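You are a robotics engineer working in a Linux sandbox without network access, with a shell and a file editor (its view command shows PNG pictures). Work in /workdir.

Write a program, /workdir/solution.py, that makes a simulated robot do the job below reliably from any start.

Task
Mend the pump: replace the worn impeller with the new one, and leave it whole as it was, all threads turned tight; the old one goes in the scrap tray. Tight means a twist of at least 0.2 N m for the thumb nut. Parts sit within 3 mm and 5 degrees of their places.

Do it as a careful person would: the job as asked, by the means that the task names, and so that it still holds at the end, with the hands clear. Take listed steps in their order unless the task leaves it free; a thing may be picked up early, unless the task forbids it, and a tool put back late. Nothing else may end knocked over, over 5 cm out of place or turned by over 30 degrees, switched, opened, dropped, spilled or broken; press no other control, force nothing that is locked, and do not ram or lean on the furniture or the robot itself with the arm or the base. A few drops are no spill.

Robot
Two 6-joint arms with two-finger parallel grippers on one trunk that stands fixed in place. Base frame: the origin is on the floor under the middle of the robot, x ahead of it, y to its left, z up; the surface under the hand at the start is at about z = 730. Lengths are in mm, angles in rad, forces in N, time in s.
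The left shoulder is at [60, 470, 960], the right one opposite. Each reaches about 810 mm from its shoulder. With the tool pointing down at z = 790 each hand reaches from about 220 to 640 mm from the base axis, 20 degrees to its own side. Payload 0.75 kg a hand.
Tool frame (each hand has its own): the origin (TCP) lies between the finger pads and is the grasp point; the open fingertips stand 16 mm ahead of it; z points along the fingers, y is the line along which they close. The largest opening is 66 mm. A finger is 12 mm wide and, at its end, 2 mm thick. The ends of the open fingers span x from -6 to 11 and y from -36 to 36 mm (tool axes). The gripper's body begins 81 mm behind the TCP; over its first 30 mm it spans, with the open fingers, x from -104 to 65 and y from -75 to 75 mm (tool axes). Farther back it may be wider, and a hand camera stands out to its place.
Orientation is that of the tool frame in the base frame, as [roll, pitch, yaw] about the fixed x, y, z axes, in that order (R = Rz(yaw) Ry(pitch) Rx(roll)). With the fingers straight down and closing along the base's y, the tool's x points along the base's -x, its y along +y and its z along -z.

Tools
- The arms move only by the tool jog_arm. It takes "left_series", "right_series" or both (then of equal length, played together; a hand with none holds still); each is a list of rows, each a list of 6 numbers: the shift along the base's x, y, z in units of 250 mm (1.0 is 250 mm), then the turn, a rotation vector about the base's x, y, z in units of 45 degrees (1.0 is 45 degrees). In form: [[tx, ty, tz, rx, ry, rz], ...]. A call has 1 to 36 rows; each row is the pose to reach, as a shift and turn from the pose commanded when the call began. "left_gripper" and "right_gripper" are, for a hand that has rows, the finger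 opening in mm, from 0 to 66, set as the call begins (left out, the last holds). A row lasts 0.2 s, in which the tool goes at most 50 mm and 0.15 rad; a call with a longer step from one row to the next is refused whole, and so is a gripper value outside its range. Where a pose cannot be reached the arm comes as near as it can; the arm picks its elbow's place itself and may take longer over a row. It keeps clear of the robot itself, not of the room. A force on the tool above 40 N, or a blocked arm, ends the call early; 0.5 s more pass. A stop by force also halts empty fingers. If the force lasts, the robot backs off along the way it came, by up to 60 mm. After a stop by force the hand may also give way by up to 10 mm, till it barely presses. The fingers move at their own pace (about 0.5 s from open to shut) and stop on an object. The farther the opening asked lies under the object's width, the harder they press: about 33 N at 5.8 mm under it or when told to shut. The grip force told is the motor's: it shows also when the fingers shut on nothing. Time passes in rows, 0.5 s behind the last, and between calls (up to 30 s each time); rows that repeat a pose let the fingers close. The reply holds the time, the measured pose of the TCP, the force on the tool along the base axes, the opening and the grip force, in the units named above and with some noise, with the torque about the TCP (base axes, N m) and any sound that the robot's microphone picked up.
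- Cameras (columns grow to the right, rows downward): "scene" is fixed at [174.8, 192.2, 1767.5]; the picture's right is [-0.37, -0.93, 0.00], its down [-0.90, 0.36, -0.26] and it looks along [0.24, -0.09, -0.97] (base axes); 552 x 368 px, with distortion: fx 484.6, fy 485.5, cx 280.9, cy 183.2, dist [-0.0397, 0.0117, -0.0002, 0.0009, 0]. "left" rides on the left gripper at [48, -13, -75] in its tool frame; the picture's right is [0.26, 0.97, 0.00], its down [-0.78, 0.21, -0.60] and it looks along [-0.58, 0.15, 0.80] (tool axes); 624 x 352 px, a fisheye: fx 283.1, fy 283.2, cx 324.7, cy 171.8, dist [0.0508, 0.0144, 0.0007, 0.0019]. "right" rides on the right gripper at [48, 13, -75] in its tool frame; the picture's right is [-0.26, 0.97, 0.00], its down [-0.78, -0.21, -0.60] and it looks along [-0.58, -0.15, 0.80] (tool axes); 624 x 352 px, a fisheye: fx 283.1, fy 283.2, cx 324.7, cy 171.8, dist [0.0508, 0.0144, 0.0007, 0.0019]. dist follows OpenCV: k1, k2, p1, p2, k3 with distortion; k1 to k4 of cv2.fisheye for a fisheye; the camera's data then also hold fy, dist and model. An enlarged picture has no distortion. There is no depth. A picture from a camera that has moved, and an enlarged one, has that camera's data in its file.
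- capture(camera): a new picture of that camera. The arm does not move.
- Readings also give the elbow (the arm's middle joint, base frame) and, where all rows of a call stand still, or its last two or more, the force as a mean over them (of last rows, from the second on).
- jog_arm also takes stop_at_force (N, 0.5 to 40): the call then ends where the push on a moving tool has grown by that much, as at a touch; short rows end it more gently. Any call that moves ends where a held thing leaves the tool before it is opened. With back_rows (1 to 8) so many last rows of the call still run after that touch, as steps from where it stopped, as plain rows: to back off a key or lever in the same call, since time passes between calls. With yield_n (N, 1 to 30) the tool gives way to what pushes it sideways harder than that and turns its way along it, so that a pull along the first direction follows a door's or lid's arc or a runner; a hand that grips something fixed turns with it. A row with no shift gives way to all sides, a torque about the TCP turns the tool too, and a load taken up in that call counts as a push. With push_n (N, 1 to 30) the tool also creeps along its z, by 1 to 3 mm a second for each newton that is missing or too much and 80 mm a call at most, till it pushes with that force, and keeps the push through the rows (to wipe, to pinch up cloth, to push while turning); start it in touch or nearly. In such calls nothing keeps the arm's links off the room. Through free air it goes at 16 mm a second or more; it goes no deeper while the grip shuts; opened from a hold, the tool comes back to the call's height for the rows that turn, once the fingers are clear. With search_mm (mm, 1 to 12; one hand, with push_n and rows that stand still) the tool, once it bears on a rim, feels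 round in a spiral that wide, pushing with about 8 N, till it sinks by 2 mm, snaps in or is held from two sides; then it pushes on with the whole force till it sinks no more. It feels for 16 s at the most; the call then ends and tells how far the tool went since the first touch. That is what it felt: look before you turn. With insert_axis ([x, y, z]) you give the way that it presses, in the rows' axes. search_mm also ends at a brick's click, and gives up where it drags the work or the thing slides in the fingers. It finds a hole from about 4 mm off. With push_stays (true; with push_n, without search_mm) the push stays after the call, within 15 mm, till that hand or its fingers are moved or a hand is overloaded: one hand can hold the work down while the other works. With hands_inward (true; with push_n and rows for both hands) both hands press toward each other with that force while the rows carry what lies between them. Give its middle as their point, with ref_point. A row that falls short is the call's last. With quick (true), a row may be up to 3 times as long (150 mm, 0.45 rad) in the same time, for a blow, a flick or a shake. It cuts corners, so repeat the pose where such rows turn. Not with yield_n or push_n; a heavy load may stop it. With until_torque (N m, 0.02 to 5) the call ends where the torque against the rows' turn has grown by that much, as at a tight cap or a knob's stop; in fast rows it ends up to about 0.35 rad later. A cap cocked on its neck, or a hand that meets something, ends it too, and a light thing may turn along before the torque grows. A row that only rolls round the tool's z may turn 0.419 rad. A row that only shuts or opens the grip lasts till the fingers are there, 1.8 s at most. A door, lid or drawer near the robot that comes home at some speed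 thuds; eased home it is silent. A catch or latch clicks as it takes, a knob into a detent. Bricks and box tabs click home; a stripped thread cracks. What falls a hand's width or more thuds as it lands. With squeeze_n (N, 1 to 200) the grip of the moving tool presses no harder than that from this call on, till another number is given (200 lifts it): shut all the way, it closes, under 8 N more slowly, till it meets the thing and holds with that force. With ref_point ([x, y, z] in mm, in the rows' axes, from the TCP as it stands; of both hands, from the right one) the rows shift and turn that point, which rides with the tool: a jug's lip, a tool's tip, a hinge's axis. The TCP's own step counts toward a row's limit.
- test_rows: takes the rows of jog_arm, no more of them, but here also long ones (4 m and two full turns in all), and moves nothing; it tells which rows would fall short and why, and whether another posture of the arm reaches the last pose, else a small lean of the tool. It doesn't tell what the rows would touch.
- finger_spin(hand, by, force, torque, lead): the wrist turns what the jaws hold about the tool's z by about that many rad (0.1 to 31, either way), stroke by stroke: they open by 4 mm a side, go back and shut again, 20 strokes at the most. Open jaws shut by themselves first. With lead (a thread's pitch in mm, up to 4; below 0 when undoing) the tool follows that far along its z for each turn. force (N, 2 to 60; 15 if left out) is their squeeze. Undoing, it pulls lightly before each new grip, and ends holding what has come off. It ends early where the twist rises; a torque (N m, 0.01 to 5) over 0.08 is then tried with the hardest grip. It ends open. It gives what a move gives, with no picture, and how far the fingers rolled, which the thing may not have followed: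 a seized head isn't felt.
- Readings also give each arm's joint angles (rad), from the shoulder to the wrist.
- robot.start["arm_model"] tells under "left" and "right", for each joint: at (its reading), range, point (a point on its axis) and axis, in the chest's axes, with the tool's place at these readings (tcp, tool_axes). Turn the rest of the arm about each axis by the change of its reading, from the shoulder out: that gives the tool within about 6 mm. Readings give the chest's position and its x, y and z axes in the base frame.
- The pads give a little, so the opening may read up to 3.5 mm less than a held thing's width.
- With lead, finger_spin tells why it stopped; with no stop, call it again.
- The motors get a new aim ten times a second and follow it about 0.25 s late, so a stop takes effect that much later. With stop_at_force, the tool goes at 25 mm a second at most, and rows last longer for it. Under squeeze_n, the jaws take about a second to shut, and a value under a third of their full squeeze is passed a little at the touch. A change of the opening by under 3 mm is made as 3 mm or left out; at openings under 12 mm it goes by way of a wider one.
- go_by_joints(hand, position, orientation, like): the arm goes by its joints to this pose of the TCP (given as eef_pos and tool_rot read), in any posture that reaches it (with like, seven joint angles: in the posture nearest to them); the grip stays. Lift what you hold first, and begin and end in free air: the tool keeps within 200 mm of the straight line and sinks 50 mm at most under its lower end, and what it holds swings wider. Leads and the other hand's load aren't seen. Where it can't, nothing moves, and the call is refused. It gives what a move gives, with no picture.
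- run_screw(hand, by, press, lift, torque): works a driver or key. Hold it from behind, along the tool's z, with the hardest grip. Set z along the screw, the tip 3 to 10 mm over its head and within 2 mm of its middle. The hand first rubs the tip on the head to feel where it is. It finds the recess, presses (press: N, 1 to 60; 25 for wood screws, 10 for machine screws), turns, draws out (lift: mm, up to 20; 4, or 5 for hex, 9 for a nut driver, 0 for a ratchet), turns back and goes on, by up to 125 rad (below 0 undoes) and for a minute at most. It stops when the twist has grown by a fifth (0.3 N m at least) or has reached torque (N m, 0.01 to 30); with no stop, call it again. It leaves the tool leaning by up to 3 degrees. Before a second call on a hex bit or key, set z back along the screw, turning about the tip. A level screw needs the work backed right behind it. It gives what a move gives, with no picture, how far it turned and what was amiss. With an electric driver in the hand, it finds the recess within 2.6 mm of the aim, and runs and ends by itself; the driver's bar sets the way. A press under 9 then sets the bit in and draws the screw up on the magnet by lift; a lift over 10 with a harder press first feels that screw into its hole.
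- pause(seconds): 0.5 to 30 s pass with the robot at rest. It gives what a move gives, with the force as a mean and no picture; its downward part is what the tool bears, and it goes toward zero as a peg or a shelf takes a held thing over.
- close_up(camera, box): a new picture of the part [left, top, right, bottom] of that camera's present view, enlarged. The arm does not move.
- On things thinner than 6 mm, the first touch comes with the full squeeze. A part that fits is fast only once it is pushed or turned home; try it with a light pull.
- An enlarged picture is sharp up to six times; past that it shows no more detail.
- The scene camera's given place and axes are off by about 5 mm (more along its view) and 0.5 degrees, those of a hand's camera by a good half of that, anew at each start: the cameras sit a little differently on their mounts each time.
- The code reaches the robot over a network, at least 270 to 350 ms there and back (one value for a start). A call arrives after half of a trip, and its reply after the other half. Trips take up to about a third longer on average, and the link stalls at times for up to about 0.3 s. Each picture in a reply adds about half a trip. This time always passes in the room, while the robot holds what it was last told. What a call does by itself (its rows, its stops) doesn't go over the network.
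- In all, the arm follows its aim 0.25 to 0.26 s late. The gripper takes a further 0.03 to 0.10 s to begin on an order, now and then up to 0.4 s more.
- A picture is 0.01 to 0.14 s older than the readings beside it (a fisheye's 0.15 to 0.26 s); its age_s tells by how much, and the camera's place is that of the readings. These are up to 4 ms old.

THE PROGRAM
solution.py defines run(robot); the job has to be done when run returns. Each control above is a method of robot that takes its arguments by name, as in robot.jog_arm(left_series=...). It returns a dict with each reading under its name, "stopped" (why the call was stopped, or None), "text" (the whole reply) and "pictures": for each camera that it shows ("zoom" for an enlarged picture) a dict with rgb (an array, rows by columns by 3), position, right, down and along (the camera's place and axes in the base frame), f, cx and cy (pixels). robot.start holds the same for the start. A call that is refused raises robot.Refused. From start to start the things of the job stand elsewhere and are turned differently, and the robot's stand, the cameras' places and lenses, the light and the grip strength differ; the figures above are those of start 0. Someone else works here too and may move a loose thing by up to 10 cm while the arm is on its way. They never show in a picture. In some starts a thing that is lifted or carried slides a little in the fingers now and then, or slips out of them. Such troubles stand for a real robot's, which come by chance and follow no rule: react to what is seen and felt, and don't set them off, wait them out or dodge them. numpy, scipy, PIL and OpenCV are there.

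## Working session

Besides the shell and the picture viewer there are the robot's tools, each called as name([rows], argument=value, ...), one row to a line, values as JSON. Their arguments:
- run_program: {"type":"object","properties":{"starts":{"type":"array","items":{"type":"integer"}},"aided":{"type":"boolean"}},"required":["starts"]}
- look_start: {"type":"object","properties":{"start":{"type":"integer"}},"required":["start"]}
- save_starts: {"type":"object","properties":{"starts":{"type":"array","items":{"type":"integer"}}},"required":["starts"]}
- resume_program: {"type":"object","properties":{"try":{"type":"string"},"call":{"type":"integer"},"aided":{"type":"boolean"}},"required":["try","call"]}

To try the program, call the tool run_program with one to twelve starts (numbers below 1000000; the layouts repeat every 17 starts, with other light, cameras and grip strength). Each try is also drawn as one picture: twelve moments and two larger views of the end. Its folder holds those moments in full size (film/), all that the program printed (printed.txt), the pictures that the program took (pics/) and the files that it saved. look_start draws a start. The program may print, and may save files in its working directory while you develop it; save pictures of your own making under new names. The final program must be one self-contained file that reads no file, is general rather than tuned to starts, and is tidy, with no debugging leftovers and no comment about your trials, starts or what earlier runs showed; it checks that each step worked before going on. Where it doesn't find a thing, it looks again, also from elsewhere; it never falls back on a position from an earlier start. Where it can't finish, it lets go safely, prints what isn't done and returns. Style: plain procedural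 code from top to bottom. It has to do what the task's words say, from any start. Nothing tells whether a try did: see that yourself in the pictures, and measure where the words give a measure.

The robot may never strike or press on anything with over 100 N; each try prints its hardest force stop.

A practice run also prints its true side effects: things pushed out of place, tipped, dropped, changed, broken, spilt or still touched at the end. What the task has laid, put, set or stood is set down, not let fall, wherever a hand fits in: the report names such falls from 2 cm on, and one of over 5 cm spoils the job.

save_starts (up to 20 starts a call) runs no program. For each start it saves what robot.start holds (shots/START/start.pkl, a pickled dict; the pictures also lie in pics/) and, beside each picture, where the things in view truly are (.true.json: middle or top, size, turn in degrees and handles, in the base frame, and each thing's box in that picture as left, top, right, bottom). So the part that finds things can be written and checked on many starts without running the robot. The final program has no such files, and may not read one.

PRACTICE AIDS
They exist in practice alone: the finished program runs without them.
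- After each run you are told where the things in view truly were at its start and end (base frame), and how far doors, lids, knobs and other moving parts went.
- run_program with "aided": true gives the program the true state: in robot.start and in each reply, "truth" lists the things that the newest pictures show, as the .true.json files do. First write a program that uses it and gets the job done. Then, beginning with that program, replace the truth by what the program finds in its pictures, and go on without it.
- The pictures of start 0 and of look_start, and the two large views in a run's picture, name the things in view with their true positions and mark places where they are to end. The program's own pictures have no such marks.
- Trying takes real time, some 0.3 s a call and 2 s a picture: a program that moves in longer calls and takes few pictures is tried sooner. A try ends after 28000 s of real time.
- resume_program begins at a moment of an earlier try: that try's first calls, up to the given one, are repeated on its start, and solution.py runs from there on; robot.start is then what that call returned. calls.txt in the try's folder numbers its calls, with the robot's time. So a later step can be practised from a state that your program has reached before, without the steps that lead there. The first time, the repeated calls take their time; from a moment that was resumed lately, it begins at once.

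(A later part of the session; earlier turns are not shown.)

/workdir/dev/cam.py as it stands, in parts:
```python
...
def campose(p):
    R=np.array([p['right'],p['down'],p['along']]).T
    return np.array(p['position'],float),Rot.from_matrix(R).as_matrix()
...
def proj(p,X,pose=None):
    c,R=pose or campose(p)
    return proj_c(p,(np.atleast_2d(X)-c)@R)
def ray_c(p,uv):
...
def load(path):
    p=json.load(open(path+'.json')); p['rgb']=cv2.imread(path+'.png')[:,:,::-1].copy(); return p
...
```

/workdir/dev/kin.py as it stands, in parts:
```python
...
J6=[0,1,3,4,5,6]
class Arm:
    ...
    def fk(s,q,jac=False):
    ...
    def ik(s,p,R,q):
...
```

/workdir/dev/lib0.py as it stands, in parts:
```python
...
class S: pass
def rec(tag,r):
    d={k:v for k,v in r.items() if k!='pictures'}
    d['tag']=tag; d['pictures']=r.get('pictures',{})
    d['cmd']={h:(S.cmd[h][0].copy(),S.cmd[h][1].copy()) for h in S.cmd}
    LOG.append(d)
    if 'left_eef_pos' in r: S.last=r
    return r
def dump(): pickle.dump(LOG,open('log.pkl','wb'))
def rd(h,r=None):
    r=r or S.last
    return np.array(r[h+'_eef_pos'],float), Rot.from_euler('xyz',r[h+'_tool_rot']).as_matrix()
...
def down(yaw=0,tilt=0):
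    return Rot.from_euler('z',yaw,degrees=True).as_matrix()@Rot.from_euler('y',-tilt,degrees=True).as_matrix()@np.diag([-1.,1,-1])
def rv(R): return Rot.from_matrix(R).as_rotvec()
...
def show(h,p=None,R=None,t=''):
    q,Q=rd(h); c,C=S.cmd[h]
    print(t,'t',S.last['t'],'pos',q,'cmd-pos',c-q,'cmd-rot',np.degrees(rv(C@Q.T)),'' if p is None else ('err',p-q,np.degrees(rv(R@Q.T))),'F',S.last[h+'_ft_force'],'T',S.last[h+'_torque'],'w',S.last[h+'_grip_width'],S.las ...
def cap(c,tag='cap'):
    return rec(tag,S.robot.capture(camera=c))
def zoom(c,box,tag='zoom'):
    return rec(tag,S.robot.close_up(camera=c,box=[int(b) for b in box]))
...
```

```bash
cd /workdir; cat dev/kin.py >> dev/lib0.py; cat >> dev/lib0.py <<'E'
def qm(h):
    return S.arm[h].ik(*rd(h),np.array(S.last[h+'_joint angles'])[J6])
def qcmd(h):
    return S.arm[h].ik(*S.cmd[h],qm(h))
def play(h,poses,grip=None,tag='jog',**kw):
    c,C=S.cmd[h]
    rows=[[float(x) for x in np.r_[(p-c)/250,rv(R@C.T)/(np.pi/4)]] for p,R in poses]
    a={h+'_series':rows}
    if grip is not None: a[h+'_gripper']=grip
    r=S.robot.jog_arm(**a,**kw)
    S.cmd[h]=poses[-1]
    rec(tag,r)
    if r['stopped']: print('  STOP',r['stopped'])
    return r
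def jmove(h,q,hold=1,**kw):
    A=S.arm[h]; q0=qcmd(h)
    n=int(max(1,np.ceil(max(np.abs(q-q0).max()/0.09,np.linalg.norm(A.fk(q)[0]-A.fk(q0)[0])/30))))
    P=[A.fk(q0+(q-q0)*k/n) for k in range(1,n+1)]
    while len(P)>24:
        play(h,P[:24],**kw); P=P[24:]
    return play(h,P+[P[-1]]*hold,**kw)
def qfor(h,p,yaw,tilt=0):
    A=S.arm[h]; sh=A.pt[1]; s=1 if h=='left' else -1
    az=np.arctan2(p[1]-sh[1],p[0]-sh[0])
    q0=np.array([-s*az,0.4,1.2,0,1.5,-s*az+s*np.radians(yaw)])
    return A.ik(np.array(p,float),down(yaw,tilt),q0)
_init=init
def init(robot):
    _init(robot); S.arm={h:Arm(robot.start,h) for h in ('left','right')}
E
cat > dev/e2.py <<'E'
def run(robot):
    init(robot)
    P=np.array([429,230,0.])
    h='left'
    q=qfor(h,P+(-25,0,960),0)
    jmove(h,q); cap(h)
    for k in [1,2,3,4,5,4,3,2,1,0,-1,-2,-3,-4,-5,-4,-3,-2,-1,0,1,2,3]:
        jmove(h,q+k*0.008,tag='ramp'); cap(h,'rcap')
        print(k*8,(qm(h)-q)*1000,S.last['left_ft_force'],S.last['left_torque'])
    r=rec('pause',robot.pause(seconds=5)); print((qm(h)-q)*1000)
    for d in [(0,0,0),(2,0,0),(2,2,0),(2,2,5),(2,2,-10),(30,30,20)]:
        p=P+(-25,0,960)+d
        r=rec('gbj',robot.go_by_joints(hand=h,position=list(p),orientation=[np.pi,0,np.pi])); S.cmd[h]=(p,down())
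        show(h,p,down())
    print(r['text'])
    for p,yaw,tilt in [((-40,0,1020),0,0),((0,0,1060),0,-20),((-20,0,960),0,0),((0,0,920),0,0),((0,66,920),0,0),((0,-66,920),0,0),((0,-66,920),-60,0),((0,-66,920),-120,0),((0,-66,920),0,0),((0,-66,920),60,0),((0,66,920),60,0),((0,66,920),-60,0),((0,0,960),-90,0),((0,0,960),0,0),((0,0,960),90,0),((-80,0,940),0,15),((20,0,960),0,-25),((-130,0,850),0,25),((0,130,850),-90,25),((0,0,1000),0,0),((0,-130,870),90,10)]:
        if p[2]<900: 
            jmove(h,qfor(h,P+(p[0],p[1],950),yaw,tilt))
        q=qfor(h,P+p,yaw,tilt)
        jmove(h,q); show(h,P+p,down(yaw,tilt))
        r=cap(h)
        if p[2]<900: 
            jmove(h,qfor(h,P+(p[0],p[1],950),yaw,tilt))
    dump()
E
cat dev/lib0.py dev/e2.py > solution.py
python3 - <<'E'
import sys,pickle; sys.path.insert(0,'dev')
from lib0 import *
class R: start=pickle.load(open('shots/0/start.pkl','rb'))
init(R)
for h,p in (('left',(429,230,900)),('right',(400,-150,800))):
  for y in (0,60,-60,120): 
    q=qfor(h,p,y); print(h,y,q,S.arm[h].fk(q)[0])
E
```

```text
left 0 [0.58 0.37 1.6  0.   1.17 0.58] [429. 230. 900.]
left 60 [0.58 0.37 1.6  0.   1.17 1.62] [429. 230. 900.]
left -60 [ 0.58  0.37  1.6  -0.    1.17 -0.47] [429. 230. 900.]
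left 120 [0.58 0.37 1.6  0.   1.17 2.67] [429. 230. 900.]
right 0 [0.75 0.61 1.57 0.   0.96 0.75] [ 400. -150.  800.]
right 60 [ 0.76  0.61  1.57 -0.    0.96 -0.29] [ 400. -150.  800.]
right -60 [0.76 0.61 1.57 0.   0.96 1.8 ] [ 400. -150.  800.]
right 120 [ 0.76  0.61  1.57 -0.    0.96 -1.34] [ 400. -150.  800.]
```

run_program(starts=[0], aided=true)

```text
start 0: the program ran to its end; ended at 160 s after 105 calls; force stops 0; side effects: none; picture: runs/004_start0/film.png
truly, at the start (base frame, mm): new impeller middle [466.0, 67.0, 753.0], turned -152.0 degrees; pump cover middle [429.0, 230.0, 852.0], turned -90.0 degrees; inlet strainer middle [429.0, 230.0, 863.0], turned -90.0 degrees; thumb nut middle [429.0, 296.0, 858.0], turned -90.0 degrees; thumb nut middle [429.0, 164.0, 858.0], turned -90.0 degrees; scrap tray top [339.0, -40.0, 746.0], turned -90.0 degrees; scrap tray middle [339.0, -40.0, 754.0], turned -90.0 degrees; coolant pump middle [436.0, 230.0, 802.0], turned -90.0 degrees; pump board middle [409.0, 230.0, 742.0], turned -90.0 degrees
truly, at the end (base frame, mm): new impeller middle [466.0, 67.0, 753.0], turned -152.0 degrees; pump cover middle [429.0, 230.0, 852.0], turned -90.0 degrees; inlet strainer middle [429.0, 230.0, 863.0], turned -90.0 degrees; thumb nut middle [429.0, 296.0, 858.0], turned -90.0 degrees; thumb nut middle [429.0, 164.0, 858.0], turned -90.0 degrees; scrap tray top [339.0, -40.0, 746.0], turned -90.0 degrees; coolant pump middle [436.0, 230.0, 802.0], turned -90.0 degrees; pump board middle [409.0, 230.0, 742.0], turned -90.0 degrees; scrap tray middle [339.0, -40.0, 754.0], turned -90.0 degrees; leaflet middle [736.0, 255.0, 863.0], turned -80.0 degrees
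)) F [-2.3, 1.7, 0.5] T [-0.01, -0.05, -0.03] w 66.0 0.1
 t 91.1 pos [426.6 165.5 912.8] cmd-pos [ 2.4 -1.5  7.2] cmd-rot [-0.66 -0.91  0.49] ('err', array([ 2.4, -1.5,  7.2]), array([-0.66, -0.91,  0.49])) F [-2.0, 2.5, -0.2] T [0.04, -0.02, -0.01] w 66.0 0.0
 t 93.7 pos [427.1 294.8 904.7] cmd-pos [ 1.9  1.2 15.3] cmd-rot [-0.94 -2.08  0.1 ] ('err', array([ 1.9,  1.2, 15.3]), array([-0.94, -2.08,  0.1 ])) F [5.8, -3.2, -0.6] T [0.05, 0.15, 0.03] w 66.0 0.1
 t 100.1 pos [426.9 297.  904.7] cmd-pos [ 2.1 -1.  15.3] cmd-rot [-1.05 -1.97  0.  ] ('err', array([ 2.1, -1. , 15.3]), array([-1.05, -1.97,  0.  ])) F [4.7, -2.2, -0.4] T [-0.01, 0.15, 0.02] w 66.0 0.1
 t 102.7 pos [427.1 231.8 953.3] cmd-pos [ 1.9 -1.8  6.7] cmd-rot [-0.51 -0.5  -0.64] ('err', array([ 1.9, -1.8,  6.7]), array([-0.51, -0.5 , -0.64])) F [-6.8, 5.6, -0.9] T [-0.09, -0.1, 0.02] w 66.0 0.1
 t 107.9 pos [427.7 230.5 953.7] cmd-pos [ 1.3 -0.5  6.3] cmd-rot [-0.49 -0.63  0.04] ('err', array([ 1.3, -0.5,  6.3]), array([-0.49, -0.63,  0.04])) F [-3.2, 2.0, -0.5] T [-0.05, 0.01, -0.01] w 66.0 0.0
 t 113.1 pos [427.9 230.5 953.3] cmd-pos [ 1.1 -0.5  6.7] cmd-rot [-0.4  -0.72  0.3 ] ('err', array([ 1.1, -0.5,  6.7]), array([-0.4 , -0.72,  0.3 ])) F [2.0, -1.8, 0.6] T [0.11, 0.09, -0.02] w 66.0 0.2
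 t 117.5 pos [349.4 231.8 927.5] cmd-pos [-0.4 -1.8 12.5] cmd-rot [-1.25 -1.6  -0.64] ('err', array([-0.4, -1.8, 12.5]), array([-1.25, -1.6 , -0.64])) F [4.6, -5.3, -0.7] T [0.1, 0.15, 0.06] w 66.0 0.0
 t 121.5 pos [447.  230.4 954.1] cmd-pos [ 2.  -0.4  5.9] cmd-rot [-0.6  -0.5  -0.15] ('err', array([ 2. , -0.4,  5.9]), array([-0.6 , -0.5 , -0.15])) F [-9.6, 4.7, -1.9] T [-0.02, -0.14, 0.08] w 66.0 0.1
 t 127.9 pos [299.8 230.7 853.2] cmd-pos [-0.8 -0.7 -3.2] cmd-rot [ 0.08 -0.08 -0.4 ] ('err', array([-0.8, -0.7, -3.2]), array([ 0.08, -0.08, -0.4 ])) F [1.5, -1.8, 3.5] T [0.08, 0.04, 0.09] w 66.0 0.2
 t 140.7 pos [428.6 361.4 851.4] cmd-pos [ 0.4 -1.4 -1.4] cmd-rot [-0.02  0.03  0.38] ('err', array([ 0.4, -1.4, -1.4]), array([-0.02,  0.03,  0.38])) F [-0.4, -0.9, 1.9] T [-0.03, 0.08, -0.05] w 66.0 0.0
 t 150.5 pos [428.  230.3 996.1] cmd-pos [ 1.  -0.3  3.9] cmd-rot [-0.38 -0.8   0.09] ('err', array([ 1. , -0.3,  3.9]), array([-0.38, -0.8 ,  0.09])) F [-5.1, 4.0, -2.5] T [-0.09, -0.09, -0.04] w 66.0 0.0
 t 158.0 pos [431.1  99.2 869.3] cmd-pos [-2.1  0.8  0.7] cmd-rot [-0.09 -0.32  0.36] ('err', array([-2.1,  0.8,  0.7]), array([-0.09, -0.32,  0.36])) F [1.3, -1.1, 2.4] T [0.1, 0.09, 0.02] w 66.0 0.1
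```

```bash
cd /workdir/runs/004_start0; head -32 printed.txt | cut -c1-200 | sed 's/array//g; s/  */ /g'; python3 -c "
import pickle,cv2,numpy as np
L=pickle.load(open('log.pkl','rb'))
ims=[l['pictures']['left']['rgb'] for l in L if l['tag']=='cap']
ims=[ims[i] for i in (2,16,17,18,19,21)]
cv2.imwrite('/workdir/dev/v.png',np.vstack([np.hstack(ims[i:i+2]) for i in (0,2,4)])[:,:,::-1])
print([l['t'] for l in L if l['tag']=='gbj'])
"
```

```text
8 [ 8.57 -10.45 22.34 1.67 -6.9 9.71] [0.4, 0.0, 2.3] [-0.02, -0.09, -0.02]
16 [16.86 -4.04 31.41 6.1 0.48 16.65] [0.8, 0.2, 1.1] [-0.05, -0.08, -0.02]
24 [23.34 2.03 43.26 19.67 6.62 23.09] [-0.4, 0.6, 2.3] [-0.1, -0.14, -0.01]
32 [32.14 11.38 48.73 25.91 17.44 29.51] [1.4, -0.4, 2.1] [-0.03, -0.1, 0.0]
40 [41.53 19.36 51.75 31.12 27.16 44.7 ] [0.8, -0.4, 1.7] [-0.08, -0.14, 0.0]
32 [38.42 18.99 54.5 28.57 26.64 44.12] [-2.3, 1.9, 0.2] [0.05, 0.07, 0.02]
24 [28. 20.23 49.58 20.84 17.7 31.21] [-3.7, 3.2, -1.5] [0.04, 0.1, 0.01]
16 [19.56 18.86 43.21 15.96 8.6 22.66] [-2.4, 1.9, -1.5] [0.02, 0.13, 0.01]
8 [13.16 20.4 27.86 2.21 5.56 11.29] [-2.1, 1.5, -2.7] [0.03, 0.07, 0.0]
0 [ 3.16 17.95 20.37 -6.54 -4.54 5.28] [2.3, -1.0, -0.8] [0.04, 0.11, 0.02]
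-8 [ -7.24 16.16 12.32 -11.16 -7.74 -4.7 ] [-0.4, -0.1, -2.5] [0.06, 0.12, 0.03]
-16 [-16.59 9.56 0.38 -18.37 -10.19 -20.2 ] [-1.0, -0.2, -2.9] [0.01, 0.12, 0.01]
-24 [-22.2 5.13 -14.25 -24.83 -17. -22.22] [0.1, -0.3, -3.3] [0.0, 0.09, 0.0]
-32 [-30.17 -4.21 -18.72 -32.47 -31.84 -28.39] [1.2, -0.3, -1.8] [0.05, 0.1, 0.04]
-40 [-37.35 -13.91 -20.41 -42.63 -41.4 -41.07] [-0.1, 0.0, -2.8] [0.08, 0.14, 0.01]
-32 [-33.62 -15.18 -22.07 -34.79 -40.92 -38.77] [3.2, -1.5, -0.3] [0.03, -0.07, -0.04]
-24 [-19.81 -14.73 -21.32 -32.16 -29.74 -17.61] [5.1, -3.0, 1.0] [-0.05, -0.11, -0.01]
-16 [-10.89 -14.78 -12.09 -22.31 -23.75 -10.07] [2.3, -2.5, 1.9] [-0.04, -0.16, -0.01]
-8 [ -5.24 -15.23 4.78 -13.1 -23.3 -8.54] [1.5, -1.8, 0.8] [-0.03, -0.04, -0.01]
0 [ 1.07 -13.72 4.38 -1.13 -10.66 2.86] [1.6, -0.9, 1.2] [-0.03, -0.15, 0.0]
8 [11.68 -7.74 12.9 1.32 -2.38 11.92] [1.4, -0.6, 3.2] [-0.08, -0.13, -0.03]
16 [21.4 1.91 21.38 6.42 3.15 19.97] [1.8, -0.6, 1.4] [-0.07, -0.14, -0.01]
24 [26.26 5.36 38.79 20.49 8.48 26.81] [1.0, 0.3, 1.6] [-0.08, -0.12, -0.01]
[26.68 9.75 39.47 21.9 13.62 26.62]
 t 51.8 pos [398.9 231.4 952.5] cmd-pos [ 5.1 -1.4 7.5] cmd-rot [-0.78 -1.49 -0.02] ('err', ([ 5.1, -1.4, 7.5]), ([-0.78, -1.49, -0.02])) F [-5.2, 3.0, -0.5] T [-0.01, 0.1, 0.01] w 66.0 0.
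 t 52.9 pos [401.5 230.8 954.7] cmd-pos [ 4.5 -0.8 5.3] cmd-rot [-0.61 -1.09 -0.09] ('err', ([ 4.5, -0.8, 5.3]), ([-0.61, -1.09, -0.09])) F [-5.2, 4.3, -1.3] T [-0.02, -0.01, 0.02] w 66.0 
 t 53.9 pos [402.6 231.9 954.7] cmd-pos [3.4 0.1 5.3] cmd-rot [-0.6 -1.09 -0.2 ] ('err', ([3.4, 0.1, 5.3]), ([-0.6 , -1.09, -0.2 ])) F [-2.7, 1.0, -0.3] T [0.02, 0.1, 0.05] w 66.0 0.0
 t 55.0 pos [402.2 232.5 955.7] cmd-pos [ 3.8 -0.5 9.3] cmd-rot [-0.78 -1.32 -0.2 ] ('err', ([ 3.8, -0.5, 9.3]), ([-0.78, -1.32, -0.2 ])) F [-4.3, 2.4, -2.9] T [-0.1, -0.1, 0.05] w 66.0 0.
 t 56.2 pos [404.9 231.4 949.7] cmd-pos [1.1 0.6 0.3] cmd-rot [-0.21 -0.52 -0.09] ('err', ([1.1, 0.6, 0.3]), ([-0.21, -0.52, -0.09])) F [-0.1, -0.7, 2.0] T [0.06, 0.09, 0.06] w 66.0 0.0
 t 57.4 pos [430.6 259.7 974.5] cmd-pos [3.4 0.3 5.5] cmd-rot [-0.32 -0.69 -0.09] ('err', ([3.4, 0.3, 5.5]), ([-0.32, -0.69, -0.09])) F [-5.7, 3.3, -2.2] T [-0.09, -0.07, 0.03] w 66.0 0.0
t: 57.4
left_eef_pos: [430.6, 259.7, 974.5]
[51.8, 52.9, 53.9, 55.0, 56.2, 57.4]
```

View /workdir/dev/v.png

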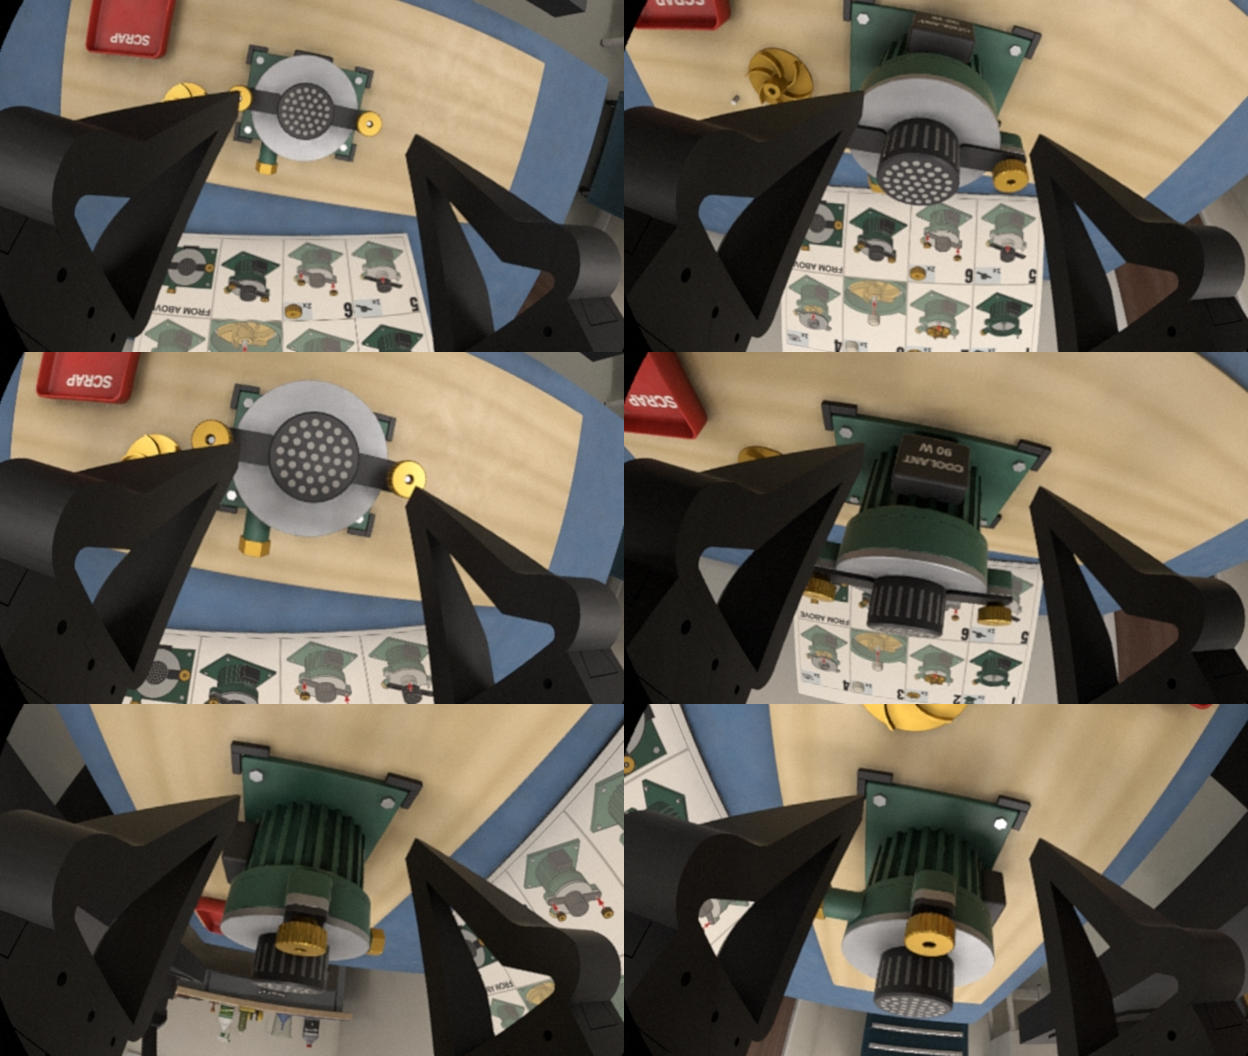

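```bash
cd /workdir; cat > dev/edge.py <<'E'
import sys; sys.path.insert(0,'/workdir/dev')
from cam import *
from scipy.spatial import ConvexHull
COL=dict(wood=(205,175,125),blue=(70,100,145),green=(45,85,68),brass=(205,155,45),grey=(180,178,180),dark=(55,53,55),
         steel=(215,215,215),dot=(150,148,142),red=(165,40,38),black=(30,30,30),white=(225,220,205),worn=(110,85,50))
def tube(x,y,r,z0,z1,col,hole=0,edges=True):
    return dict(kind='tube',xy=np.array([x,y],float),r=r,hole=hole,z=(z0,z1),col=col,edges=edges)
def prism(poly,z0,z1,col,edges=True):
    poly=np.array(poly,float); d=np.roll(poly,-1,0)-poly
    n=np.c_[d[:,1],-d[:,0]]; n/=np.linalg.norm(n,axis=1)[:,None]
    if np.sum(n*(poly-poly.mean(0)))<0: n=-n
    planes=np.vstack([np.c_[n,0*n[:,0],-(n*poly).sum(1)],[0,0,1,-z1],[0,0,-1,z0]])
    return dict(kind='prism',poly=poly,planes=planes,z=(z0,z1),col=col,edges=edges)
def box(x0,x1,y0,y1,z0,z1,col,edges=True):
    return prism([(x0,y0),(x1,y0),(x1,y1),(x0,y1)],z0,z1,col,edges)
def hull(points):
    return dict(kind='hull',planes=ConvexHull(points).equations,col=None,edges=False)
def hit(s,o,d):
    """distance and |normal z| of first hit"""
    with np.errstate(all='ignore'):
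        if s['kind']!='tube':
            den=d@s['planes'][:,:3].T; t=-(s['planes'][:,:3]@o+s['planes'][:,3])/den
            tin=np.where(den<0,t,-np.inf); tout=np.where(den>=0,t,np.inf).min(1)
            k=tin.argmax(1); tin=tin.max(1)
            return np.where((tin<tout)&(tin>0),tin,np.inf),np.abs(s['planes'][k,2])>0.9
        q=o[:2]-s['xy']; a=d[:,0]**2+d[:,1]**2; b=d[:,:2]@q
        def span(r):
            w=np.sqrt(b*b-a*(q@q-r*r)); return (-b-w)/a,(-b+w)/a
        ta,tb=(s['z'][0]-o[2])/d[:,2],(s['z'][1]-o[2])/d[:,2]
        z0,z1=np.minimum(ta,tb),np.maximum(ta,tb)
        c0,c1=span(s['r']); t=np.maximum(z0,c0); end=np.minimum(z1,c1); top=z0>=c0
        if s['hole']:
            h0,h1=span(s['hole']); inside=(t>h0)&(t<h1); t=np.where(inside,h1,t); top&=~inside
        return np.where((t<end)&(t>0),t,np.inf),top
def cast(bodies,o,d):
    best=np.full(len(d),np.inf); col=np.full((len(d),3),np.nan)
    for solids,(p,R) in bodies:
        ol,dl=(o-p)@R,d@R
        for s in solids:
            t,top=hit(s,ol,dl); m=t<best
            if m.any():
                best[m]=t[m]
                col[m]=np.nan if s['col'] is None else np.array(COL[s['col']])*np.where(top[m],1,0.6)[:,None]
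    return best,col
def outline(solids,eye,gap=3.0):
    P,T,K=[],[],[]
    def seg(a,b,k,n=None):
        a,b=np.array(a,float),np.array(b,float); L=np.linalg.norm(b-a)
        n=n or int(np.clip(round(L/gap/2)*2,2,40))
        P.append(a+(b-a)*((np.arange(n)+.5)/n)[:,None]); T.append(np.tile((b-a)/L,(n,1))); K.append(np.full(n,k))
    for k,s in enumerate(solids):
        if not s['edges']: continue
        z0,z1=s['z']
        if s['kind']=='tube':
            for r,z in [(s['r'],z1),(s['hole'],z1),(s['r'],z0)][:3 if z1-z0>.5 else 2]:
                if r:
                    n=s.get('n',4 if r<2.5 else 16 if r<7.5 else 36 if r<22 else 72); a=np.arange(n)*2*np.pi/n
                    P.append(np.c_[s['xy'][0]+r*np.cos(a),s['xy'][1]+r*np.sin(a),np.full(n,z)]); T.append(np.c_[-np.sin(a),np.cos(a),0*a]); K.append(np.full(n,k))
            v=eye[:2]-s['xy']; D=np.linalg.norm(v)
            if D>s['r']*1.05 and z1-z0>5:
                for sg in (1,-1):
                    a=np.arctan2(v[1],v[0])+sg*np.arccos(s['r']/D); xy=s['xy']+s['r']*np.array([np.cos(a),np.sin(a)])
                    seg([*xy,z0],[*xy,z1],k,5)
        else:
            for a,b in zip(s['poly'],np.roll(s['poly'],-1,0)):
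                n=s.get('n',None)
                seg([*a,z1],[*b,z1],k,n); seg([*a,z0],[*b,z0],k,n)
    return np.vstack(P),np.vstack(T),np.concatenate(K)
MIX=np.array([[.33,.33,.33],[.9,0,-.9],[-.75,1.5,-.75]])
def tone(c): return np.log(c+20.)@MIX.T
def prep(pic):
    pic['smooth']=cv2.GaussianBlur(pic['rgb'].astype(np.float32),(0,0),0.7 if 'model' in pic else 1.2)
def sample(img,uv):
    sh=uv.shape[:-1]; uv=uv.astype(np.float32).reshape(len(uv),-1,2)
    return cv2.remap(img,uv[...,0],uv[...,1],cv2.INTER_LINEAR,borderMode=cv2.BORDER_REPLICATE).reshape(*sh,3)
def visible(pic,cam,solids,pose,bodies):
    c,C=cam; p,R=pose
    P,T,K=outline(solids,(c-p)@R); idx=np.arange(len(P))
    W=P@R.T+p; uv=proj(pic,W,cam); t=proj(pic,W+0.1*T@R.T,cam)-uv
    h,w=pic['rgb'].shape[:2]
    ok=(uv>4).all(1)&(uv<[w-5,h-5]).all(1)&((W-c)@C[:,2]>5)
    P,W,uv,t,K,idx=P[ok],W[ok],uv[ok],t[ok],K[ok],idx[ok]
    n=np.c_[t[:,1],-t[:,0]]/(np.linalg.norm(t,axis=1)[:,None]+1e-9)
    off=1.5 if 'model' in pic else 3
    rays=ray_c(pic,np.vstack([uv,uv-off*n,uv+off*n]))@C.T
    dist,col=cast(bodies,c,rays); m=len(P)
    e=tone(col[2*m:])-tone(col[m:2*m]); size=np.linalg.norm(e,axis=1)
    ok=(dist[:m]>np.linalg.norm(W-c,axis=1)-3)&(size>0.3)
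    return dict(P=P[ok],n=n[ok],e=e[ok]/size[ok,None],size=size[ok],K=K[ok],idx=idx[ok])
def match(pic,uv,E,reach):
    s=np.arange(-reach-2,reach+2.01,0.5)
    prof=sample(pic['smooth'],uv[:,None]+s[None,:,None]*E['n'][:,None])
    tn=tone(prof); d=tn[:,6:]-tn[:,:-6]
    along=np.einsum('nsc,nc->ns',d,E['e']); size=np.linalg.norm(d,axis=2)+1e-6
    fit=np.clip(along,0,None)*np.clip(along/size,0,1)
    g=np.linalg.norm(prof[:,4:-2]-prof[:,2:-4],axis=2); s=s[3:-3]
    peak=(g[:,1:-1]>=g[:,:-2])&(g[:,1:-1]>g[:,2:])
    score=peak*np.tanh(fit[:,1:-1]/(0.5*E['size'][:,None]))*np.exp(-0.5*(s[1:-1]/reach)**2)
    k=score.argmax(1)+1; i=np.arange(len(k))
    a,b,c=g[i,k-1],g[i,k],g[i,k+1]
    off=s[k]+0.25*np.clip((a-c)/np.minimum(a-2*b+c,-1e-6),-1,1)
    w=score[i,k-1]; w=np.where(w>0.15,w,0)
    return uv+off[:,None]*E['n'],w
def shift_search(pic,uv,E,reach,step=1.5):
    g=np.arange(-reach,reach+.01,step); D=np.stack(np.meshgrid(g,g),-1).reshape(-1,2)
    k=np.linspace(0,len(uv)-1,min(len(uv),300)).astype(int); uv=uv[k]; n=E['n'][k]
    d=tone(sample(pic['smooth'],(uv+2*n)[:,None]+D[None]))-tone(sample(pic['smooth'],(uv-2*n)[:,None]+D[None]))
    along=np.einsum('nsc,nc->ns',d,E['e'][k]); size=np.linalg.norm(d,axis=2)+1e-6
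    sc=np.tanh(np.clip(along,0,None)*np.clip(along/size,0,1)/(0.5*E['size'][k,None])).mean(0)
    return D[sc.argmax()],sc.max()
def moved(pose,x): return pose[0]+x[:3],Rot.from_rotvec(x[3:]).as_matrix()@pose[1]
def draw(pic,cam,E,pose,tgt=None,w=None,k=2):
    im=cv2.resize(pic['rgb'],None,fx=k,fy=k,interpolation=cv2.INTER_CUBIC)
    uv=proj(pic,E['P']@pose[1].T+pose[0],cam)
    for i,u in enumerate(uv):
        good=w is not None and w[i]>0 and abs((tgt[i]-u)@E['n'][i])<1
        cv2.circle(im,tuple(np.round(((u+.5)*k-.5)*16).astype(int)),14,(0,255,0) if good else (255,0,0),-1,cv2.LINE_AA,4)
    return im
E
cat > dev/geo.py <<'E'
from edge import *
G=dict(px=60,py=80,pz=8,bx=48,by=68,br=5.5,bz=12,hr=56,hz=78,cr=56,sr=27,r1=7,r2=13.5,r3=20,dr=2.0,barw=12,nr=13,nh=3,boardx=-20,boardw=160,boardl=400,sz=138,cz=104,ny=66,nz=124)
def hexa(x,y,r,a0=0): return [(x+r*np.cos(a0+k*np.pi/3),y+r*np.sin(a0+k*np.pi/3)) for k in range(6)]
def fixed(g):
    S=[box(g['boardx']-g['boardw'],g['boardx']+g['boardw'],-g['boardl'],g['boardl'],-12,0,'wood'),box(-250,450,-600,600,-20,-12,'blue',False)]
    S+=[box(-g['px'],g['px'],-g['py'],g['py'],0,g['pz'],'green')]
    for a in (1,-1):
        for b in (1,-1):
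            S.append(tube(a*g['bx'],b*g['by'],g['br'],g['pz'],g['bz'],'steel'))
            S.append(box(a*45,a*68,b*80.5,b*88,0,12,None,False)); S.append(box(a*60.5,a*68,b*64,b*88,0,12,None,False))
    S+=[tube(0,0,50,8,78,'green',edges=False),box(-68,-30,-27,27,18,62,None,False),box(30,82,-44,-16,74,102,None,False),tube(0,0,g['hr'],g['hz'],100,'green',48),box(-12,12,50,78,84,100,'green',False),box(-12,12,-78,-50,84,100,'green',False)]
    return S
def top(g):
    S=[tube(0,0,g['cr'],100,g['cz'],'grey'),box(-12,12,50,78,100,104,'grey',False),box(-12,12,-78,-50,100,104,'grey',False),tube(0,0,g['sr'],108,g['sz'],'dark'),box(-g['barw'],g['barw'],-78,78,104,108,'dark')]
    S.append(tube(0,0,g['dr'],g['sz'],g['sz']+.1,'dot'))
    for r,n,a0 in ((g['r1'],6,30),(g['r2'],12,0),(g['r3'],18,10)):
        for k in range(n):
            a=np.radians(a0+360*k/n); S.append(tube(r*np.cos(a),r*np.sin(a),g['dr'],g['sz'],g['sz']+.1,'dot'))
    for b in (1,-1): S.append(tube(0,b*g['ny'],g['nr'],108,g['nz'],'brass',g['nh']))
    return S
def fingers(width):
    S=[]
    for s in (1,-1):
        y=width/2
        S.append(hull([(x,s*yy,z) for x,yy,z in [(-9,y-2,19),(14,y-2,19),(-9,y+6,19),(14,y+6,19),(-22,y-2,-70),(24,y-2,-70),(-22,y+48,-55),(24,y+48,-55),(-22,y+48,-80),(24,y+48,-80)]]))
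    return S
def fit_cam(pic,cam,solids,pose,others,coarse=30):
    for reach in ([0,6,3,2] if coarse else [4,2]):
        bodies=[(solids,pose)]+[(s,(cam[0]+cam[1]@p,cam[1]@R)) for s,(p,R) in others]
        E=visible(pic,cam,solids,pose,bodies); W=E['P']@pose[1].T+pose[0]; uv=proj(pic,W,cam)
        if reach==0:
            D,sc=shift_search(pic,uv,E,coarse); tgt,w=match(pic,uv+D,E,6); reach=8
        else: tgt,w=match(pic,uv,E,reach)
        for it in range(8):
            f=lambda x:((proj(pic,W,moved(cam,x))-tgt)*E['n']).sum(1)
            r=f(np.zeros(6)); J=np.array([(f(h)-r)/h.max() for h in np.diag([.01]*3+[1e-4]*3)]).T
            sg=max(0.4,reach*2*0.55**it); ww=w/(1+(r/sg)**2)**2
            x=np.linalg.solve(J.T@(J*ww[:,None])+np.diag([1e-3]*3+[10]*3),-J.T@(ww*r)); cam=moved(cam,x)
    r=((proj(pic,W,cam)-tgt)*E['n']).sum(1)
    return cam,E,tgt,w,np.mean((w>0)&(abs(r)<1))
E
cat > dev/a3.py <<'E'
import pickle,time,sys; sys.path.insert(0,'dev')
from geo import *
L=pickle.load(open('runs/004_start0/log.pkl','rb'))
pose=(np.array([429,230,742.]),np.eye(3)); SO=fixed(G)+top(G); ims=[]; out=[]
for l in L:
    if l['tag']=='jog' or l['tag']=='ramp': last=l
    if l['tag'] in('cap','rcap'):
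        pic=l['pictures']['left']; prep(pic); c0=campose(pic)
        tp,tR=np.array(last['left_eef_pos']),Rot.from_euler('xyz',last['left_tool_rot']).as_matrix()
        rel=((tp-c0[0])@c0[1],c0[1].T@tR); t0=time.time()
        cam,E,tgt,w,q=fit_cam(pic,c0,SO,pose,[(fingers(66),rel)])
        print(l['tag'],len(w),round(q,2),'dTCP',cam[0]+cam[1]@rel[0]-tp,'drot',np.degrees(Rot.from_matrix(cam[1]@c0[1].T).as_rotvec()),round(time.time()-t0,2))
        out.append((l['tag'],pic,cam,rel,last))
        if l['tag']=='cap': ims.append(draw(pic,cam,E,pose,tgt,w)[:420,250:1050])
pickle.dump(out,open('dev/fit1.pkl','wb'))
ims=[ims[i] for i in (1,4,6,8,16,17)]
cv2.imwrite('dev/v.png',np.vstack([np.hstack(ims[i:i+2]) for i in (0,2,4)])[:,:,::-1])
E
python3 dev/a3.py
```

```text
cap 627 0.71 dTCP [-1.24  1.88  2.56] drot [ 0.58  0.1  -2.21] 0.18
rcap 601 0.72 dTCP [-1.36  1.89  2.95] drot [ 0.53  0.11 -2.08] 0.17
rcap 618 0.73 dTCP [-1.22  1.97  3.  ] drot [ 0.52  0.12 -2.09] 0.15
rcap 590 0.72 dTCP [-1.04  1.93  2.79] drot [ 0.47  0.15 -2.08] 0.14
rcap 582 0.66 dTCP [-1.09  2.07  2.86] drot [ 0.43  0.2  -2.09] 0.14
rcap 578 0.64 dTCP [-0.73  1.91  2.75] drot [ 0.42  0.25 -2.11] 0.14
rcap 574 0.64 dTCP [-0.68  1.69  2.53] drot [ 0.44  0.28 -2.08] 0.14
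rcap 573 0.67 dTCP [-1.18  1.82  2.3 ] drot [ 0.44  0.31 -2.1 ] 0.14
rcap 571 0.71 dTCP [-1.23  1.77  2.64] drot [ 0.46  0.23 -2.11] 0.14
rcap 593 0.72 dTCP [-1.04  1.99  2.53] drot [ 0.51  0.17 -2.05] 0.14
rcap 587 0.73 dTCP [-1.18  1.82  2.58] drot [ 0.56  0.15 -2.1 ] 0.14
rcap 583 0.72 dTCP [-1.36  1.9   2.49] drot [ 0.56  0.19 -2.11] 0.14
rcap 579 0.67 dTCP [-1.15  1.78  2.36] drot [ 0.61  0.13 -2.19] 0.14
rcap 556 0.69 dTCP [-1.46  2.06  2.03] drot [ 0.69  0.24 -2.25] 0.13
rcap 550 0.69 dTCP [-1.15  1.75  2.38] drot [ 0.7   0.13 -2.15] 0.15
rcap 530 0.68 dTCP [-1.26  1.96  2.19] drot [ 0.76  0.12 -2.13] 0.13
rcap 541 0.69 dTCP [-1.16  1.74  2.6 ] drot [ 0.73  0.08 -2.12] 0.13
rcap 557 0.7 dTCP [-1.2   1.78  2.47] drot [ 0.72  0.04 -2.11] 0.13
rcap 590 0.66 dTCP [-1.17  1.96  2.74] drot [ 0.69  0.1  -2.2 ] 0.13
rcap 592 0.68 dTCP [-1.06  1.86  2.7 ] drot [ 0.64  0.12 -2.28] 0.14
rcap 623 0.7 dTCP [-1.1   1.94  2.66] drot [ 0.6   0.12 -2.26] 0.14
rcap 603 0.72 dTCP [-1.15  1.89  3.08] drot [ 0.57  0.07 -2.1 ] 0.13
rcap 603 0.72 dTCP [-1.27  1.92  2.91] drot [ 0.52  0.12 -2.07] 0.14
rcap 603 0.71 dTCP [-1.    1.93  3.36] drot [ 0.39  0.06 -2.08] 0.14
cap 657 0.81 dTCP [-1.32  1.96  2.8 ] drot [ 0.51  0.19 -2.08] 0.14
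cap 597 0.84 dTCP [-0.03  1.46  4.16] drot [-0.21  0.18 -1.9 ] 0.14
cap 547 0.71 dTCP [-1.06  1.7   2.7 ] drot [ 0.49  0.13 -2.14] 0.14
cap 493 0.62 dTCP [-0.85  1.79  2.57] drot [ 0.55  0.03 -2.23] 0.13
cap 352 0.57 dTCP [-0.97  1.69  2.76] drot [ 0.41  0.25 -2.32] 0.13
cap 420 0.55 dTCP [-0.67  1.51  2.63] drot [ 0.57  0.07 -2.11] 0.16
cap 353 0.64 dTCP [-1.16  1.99  2.35] drot [ 0.51 -0.06 -2.07] 0.11
cap 235 0.71 dTCP [-0.49  2.72  2.98] drot [ 0.4   0.16 -2.11] 0.09
cap 439 0.59 dTCP [-0.68  1.89  2.42] drot [ 0.56  0.05 -2.16] 0.13
cap 671 0.63 dTCP [-0.02  1.53  2.43] drot [ 0.68  0.49 -2.14] 0.14
cap 220 0.66 dTCP [-0.14  1.52  3.05] drot [ 0.47  0.62 -2.19] 0.09
cap 575 0.67 dTCP [-1.12  1.95  1.83] drot [ 0.28 -0.01 -2.06] 0.14
cap 452 0.77 dTCP [-0.71  2.94  2.52] drot [ 0.4  -0.   -1.81] 0.12
cap 560 0.68 dTCP [-0.97  1.89  2.69] drot [ 0.55  0.13 -2.28] 0.13
cap 440 0.79 dTCP [0.03 1.75 3.49] drot [ 0.46  0.49 -2.03] 0.12
cap 593 0.65 dTCP [-1.08  2.36  2.36] drot [ 1.15  0.37 -2.04] 0.14
cap 440 0.86 dTCP [0.32 1.4  4.03] drot [-0.43  0.29 -1.9 ] 0.14
cap 454 0.44 dTCP [-0.    4.44  6.17] drot [ 1.5   1.56 -2.37] 0.14
cap 473 0.51 dTCP [-2.18  1.14  2.64] drot [ 0.16 -0.7  -1.75] 0.14
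cap 600 0.72 dTCP [-0.56  1.81  2.87] drot [ 0.54  0.25 -2.07] 0.13
cap 575 0.67 dTCP [0.67 1.52 2.88] drot [ 0.63  0.76 -2.01] 0.14
```

View /workdir/dev/v.png

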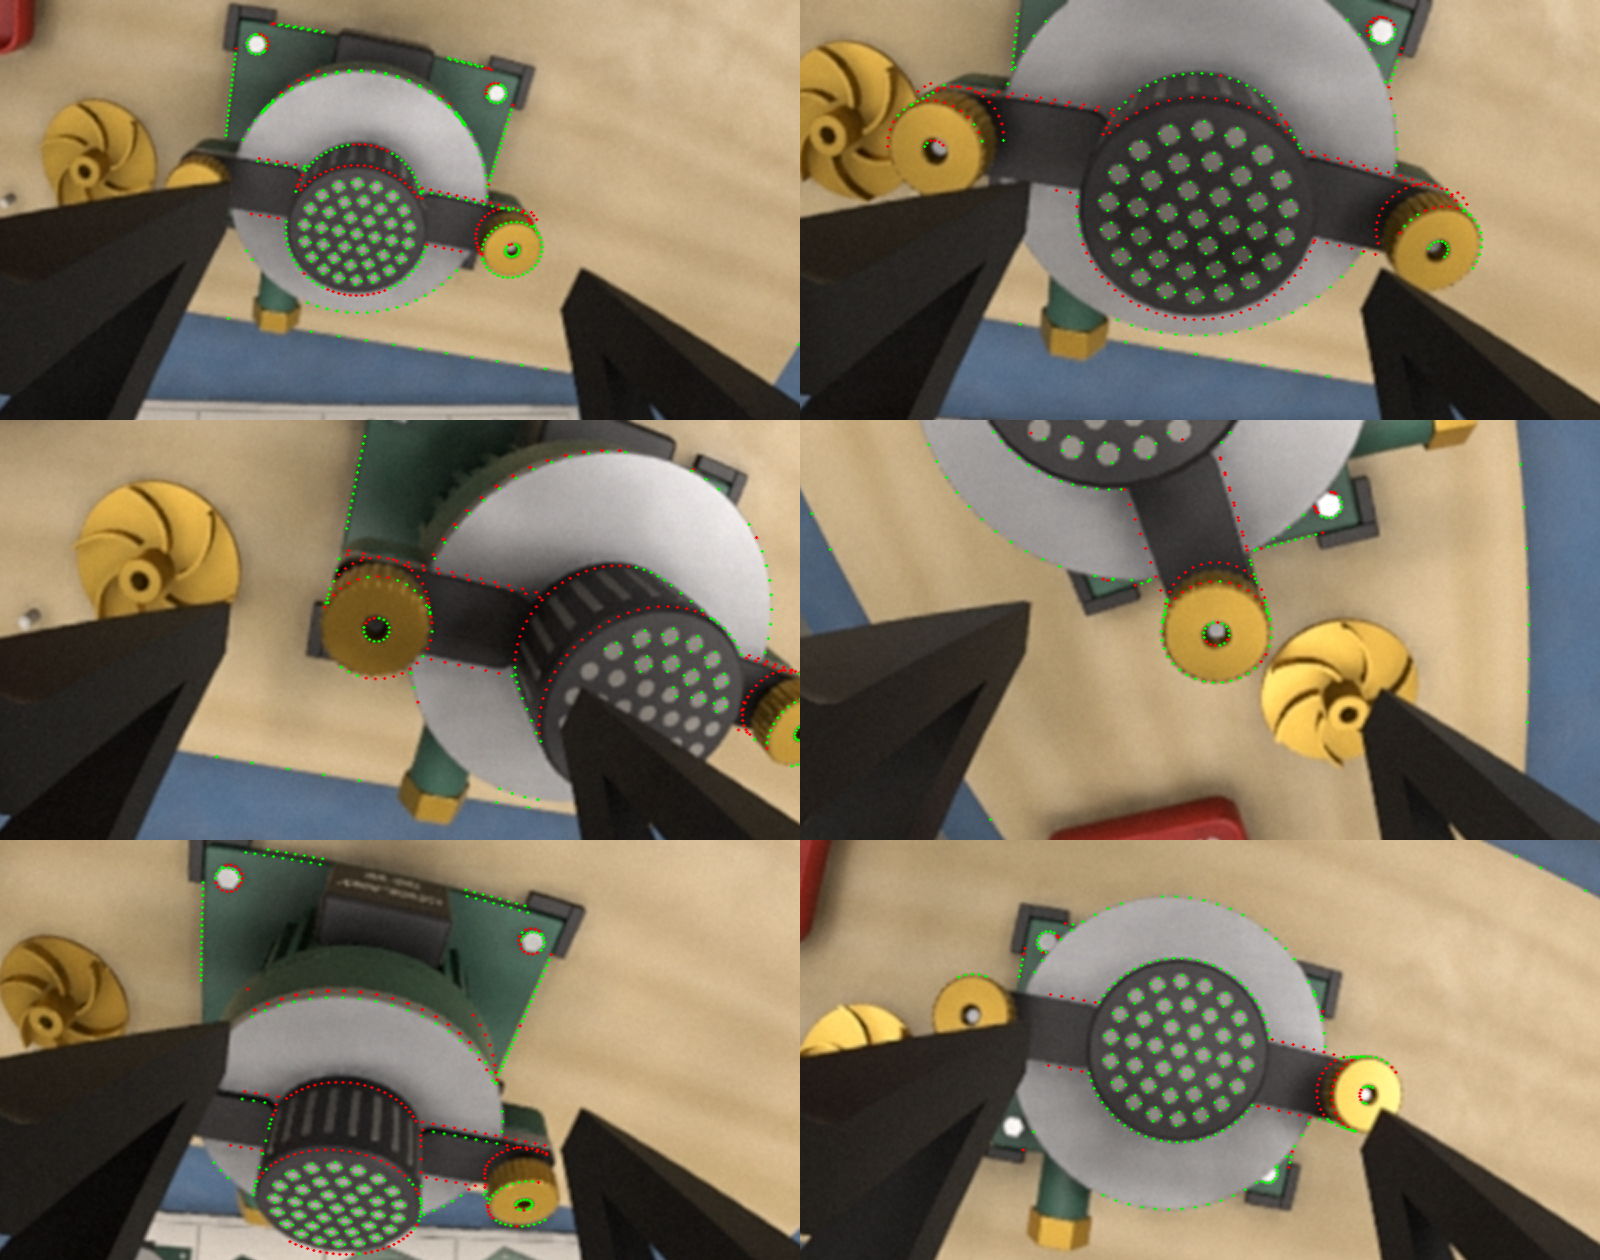

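```bash
cd /workdir; cat > dev/lib1.py <<'E'
DEAD=np.array([1.5,22,4,3,7,2])*1e-3
def settle(h,qt,tol=0.7,n=5,grip=None,verbose=False,**kw):
    A=S.arm[h]; pt,Rt=A.fk(qt)
    for i in range(n):
        q=qm(h); e=qt-q
        p,R=rd(h)
        if i and np.linalg.norm(p-pt)<tol and np.linalg.norm(rv(R@Rt.T))<0.008: break
        c=qcmd(h)
        want=qt+S.bias[h]+DEAD*np.sign(e)
        c=np.where(abs(e)>0.0012,want,c)
        r=jmove(h,c,grip=grip,**kw); grip=None
        if r['stopped']: return r
        q2=qm(h); d=q2-q
        mv=abs(d)>0.002
        lead=qcmd(h)-q2
        S.bias[h]=np.where(mv,lead-DEAD*np.sign(d),np.clip(S.bias[h],lead-DEAD,lead+DEAD))
        if verbose: print('   settle',i,rd(h)[0]-pt,(q2-qt)*1e3,S.bias[h]*1e3)
    return S.last
def anchor(h):
    q=qm(h); p,R=S.arm[h].fk(q+S.bias[h])
    rec('gbj',S.robot.go_by_joints(hand=h,position=[float(x) for x in p],orientation=[float(x) for x in Rot.from_matrix(R).as_euler('xyz')]))
    S.cmd[h]=(p,R)
def look(h,solids,pose,coarse=20):
    r=cap(h); pic=dict(r['pictures'][h]); prep(pic); c0=campose(pic)
    tp,tR=rd(h)
    rel=S.rel[h]
    guess=(c0[0]+S.dp[h]+(S.dR[h]-np.eye(3))@(c0[0]-tp),S.dR[h]@c0[1])
    cam,E,tgt,w,q=fit_cam(pic,guess,solids,pose,[(fingers(S.last[h+'_grip_width']),rel)],coarse)
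    S.dp[h]=cam[0]+cam[1]@rel[0]-tp; S.dR[h]=cam[1]@c0[1].T
    print('look',len(w),round(q,2),'true',tp+S.dp[h],'dp',S.dp[h],'dR',np.degrees(rv(S.dR[h])))
    return r
def go(h,p,yaw,tilt=0,**kw):
    q=qfor(h,np.array(p,float)-S.dp[h],yaw,tilt)
    q=S.arm[h].ik(np.array(p,float)-S.dp[h],S.dR[h].T@down(yaw,tilt),q)
    return settle(h,q,**kw)
def line(h,p,yaw,tilt=0,**kw):
    a=rd(h)[0]+S.dp[h]; p=np.array(p,float); n=int(np.linalg.norm(p-a)/60)+1
    for k in range(1,n): go(h,a+(p-a)*k/n,yaw,tilt,n=1,hold=0)
    return go(h,p,yaw,tilt,**kw)
def grip(h,w,n=5,**kw):
    return play(h,[S.cmd[h]]*n,grip=w,**kw)
def init2(robot):
    init(robot); S.bias={h:np.array([0,0,-14,3,5,0])*1e-3 for h in S.cmd}; S.dp={h:np.zeros(3) for h in S.cmd}; S.dR={h:np.eye(3) for h in S.cmd}; S.rel={}
    for h in S.cmd:
        c0=campose(robot.start['pictures'][h]); tp,tR=rd(h); S.rel[h]=((tp-c0[0])@c0[1],c0[1].T@tR)
def tr(r,*names):
    for t in r['truth']:
        if t['name'] in names and 'centre' in t: print('   truth',t['name'],t['centre'],t['size'],t['yaw'],t['tilt'])
def said(r):
    print('   SAID',r['stopped'],{k:v for k,v in r.items() if k not in('text','truth','pictures','stopped') and not k.startswith(('right_','chest','left_e','left_t','left_j'))})
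    x=[l for l in r['text'].split('\n') if l.split(':')[0] not in r]
    if x: print('   TEXT',x)
E
cat > dev/e3.py <<'E'
def run(robot):
  try:
    init2(robot)
    P=np.array([429,230,742.]); pose=(P,np.eye(3)); SO=fixed(G)+top(G)
    h='left'
    go(h,P+(-10,0,230),0,verbose=True); look(h,SO,pose)
    zoom(h,[190,70,290,170]); zoom(h,[370,110,470,210])
    for w in (46,26,6):
        grip(h,w); cap(h,'fing'); zoom(h,[240,60,420,240],'fingz')
    grip(h,40)
    go(h,P+(0,66,170),0,verbose=True); look(h,SO,pose)
    go(h,P+(0,66,140),0,verbose=True); look(h,SO,pose)
    go(h,P+(0,66,127),0,verbose=True); look(h,SO,pose); zoom(h,[240,60,420,240]); show(h)
    for i in range(4):
        r=rec('spin',robot.finger_spin(hand=h,by=-6.28,force=20,lead=-1.0)); said(r); show(h); print(r['left_joint angles'])
        tr(cap(h),'thumb nut')
  finally: dump()
E
cat > dev/mk.sh <<'E'
#!/bin/bash
cd /workdir; cat dev/lib0.py dev/cam.py dev/edge.py dev/geo.py dev/lib1.py "$@" | grep -v -E '^from (cam|edge|geo) import|sys.path.insert' > solution.py
E
chmod +x dev/mk.sh; dev/mk.sh dev/e3.py
```

```text
(no output)
```

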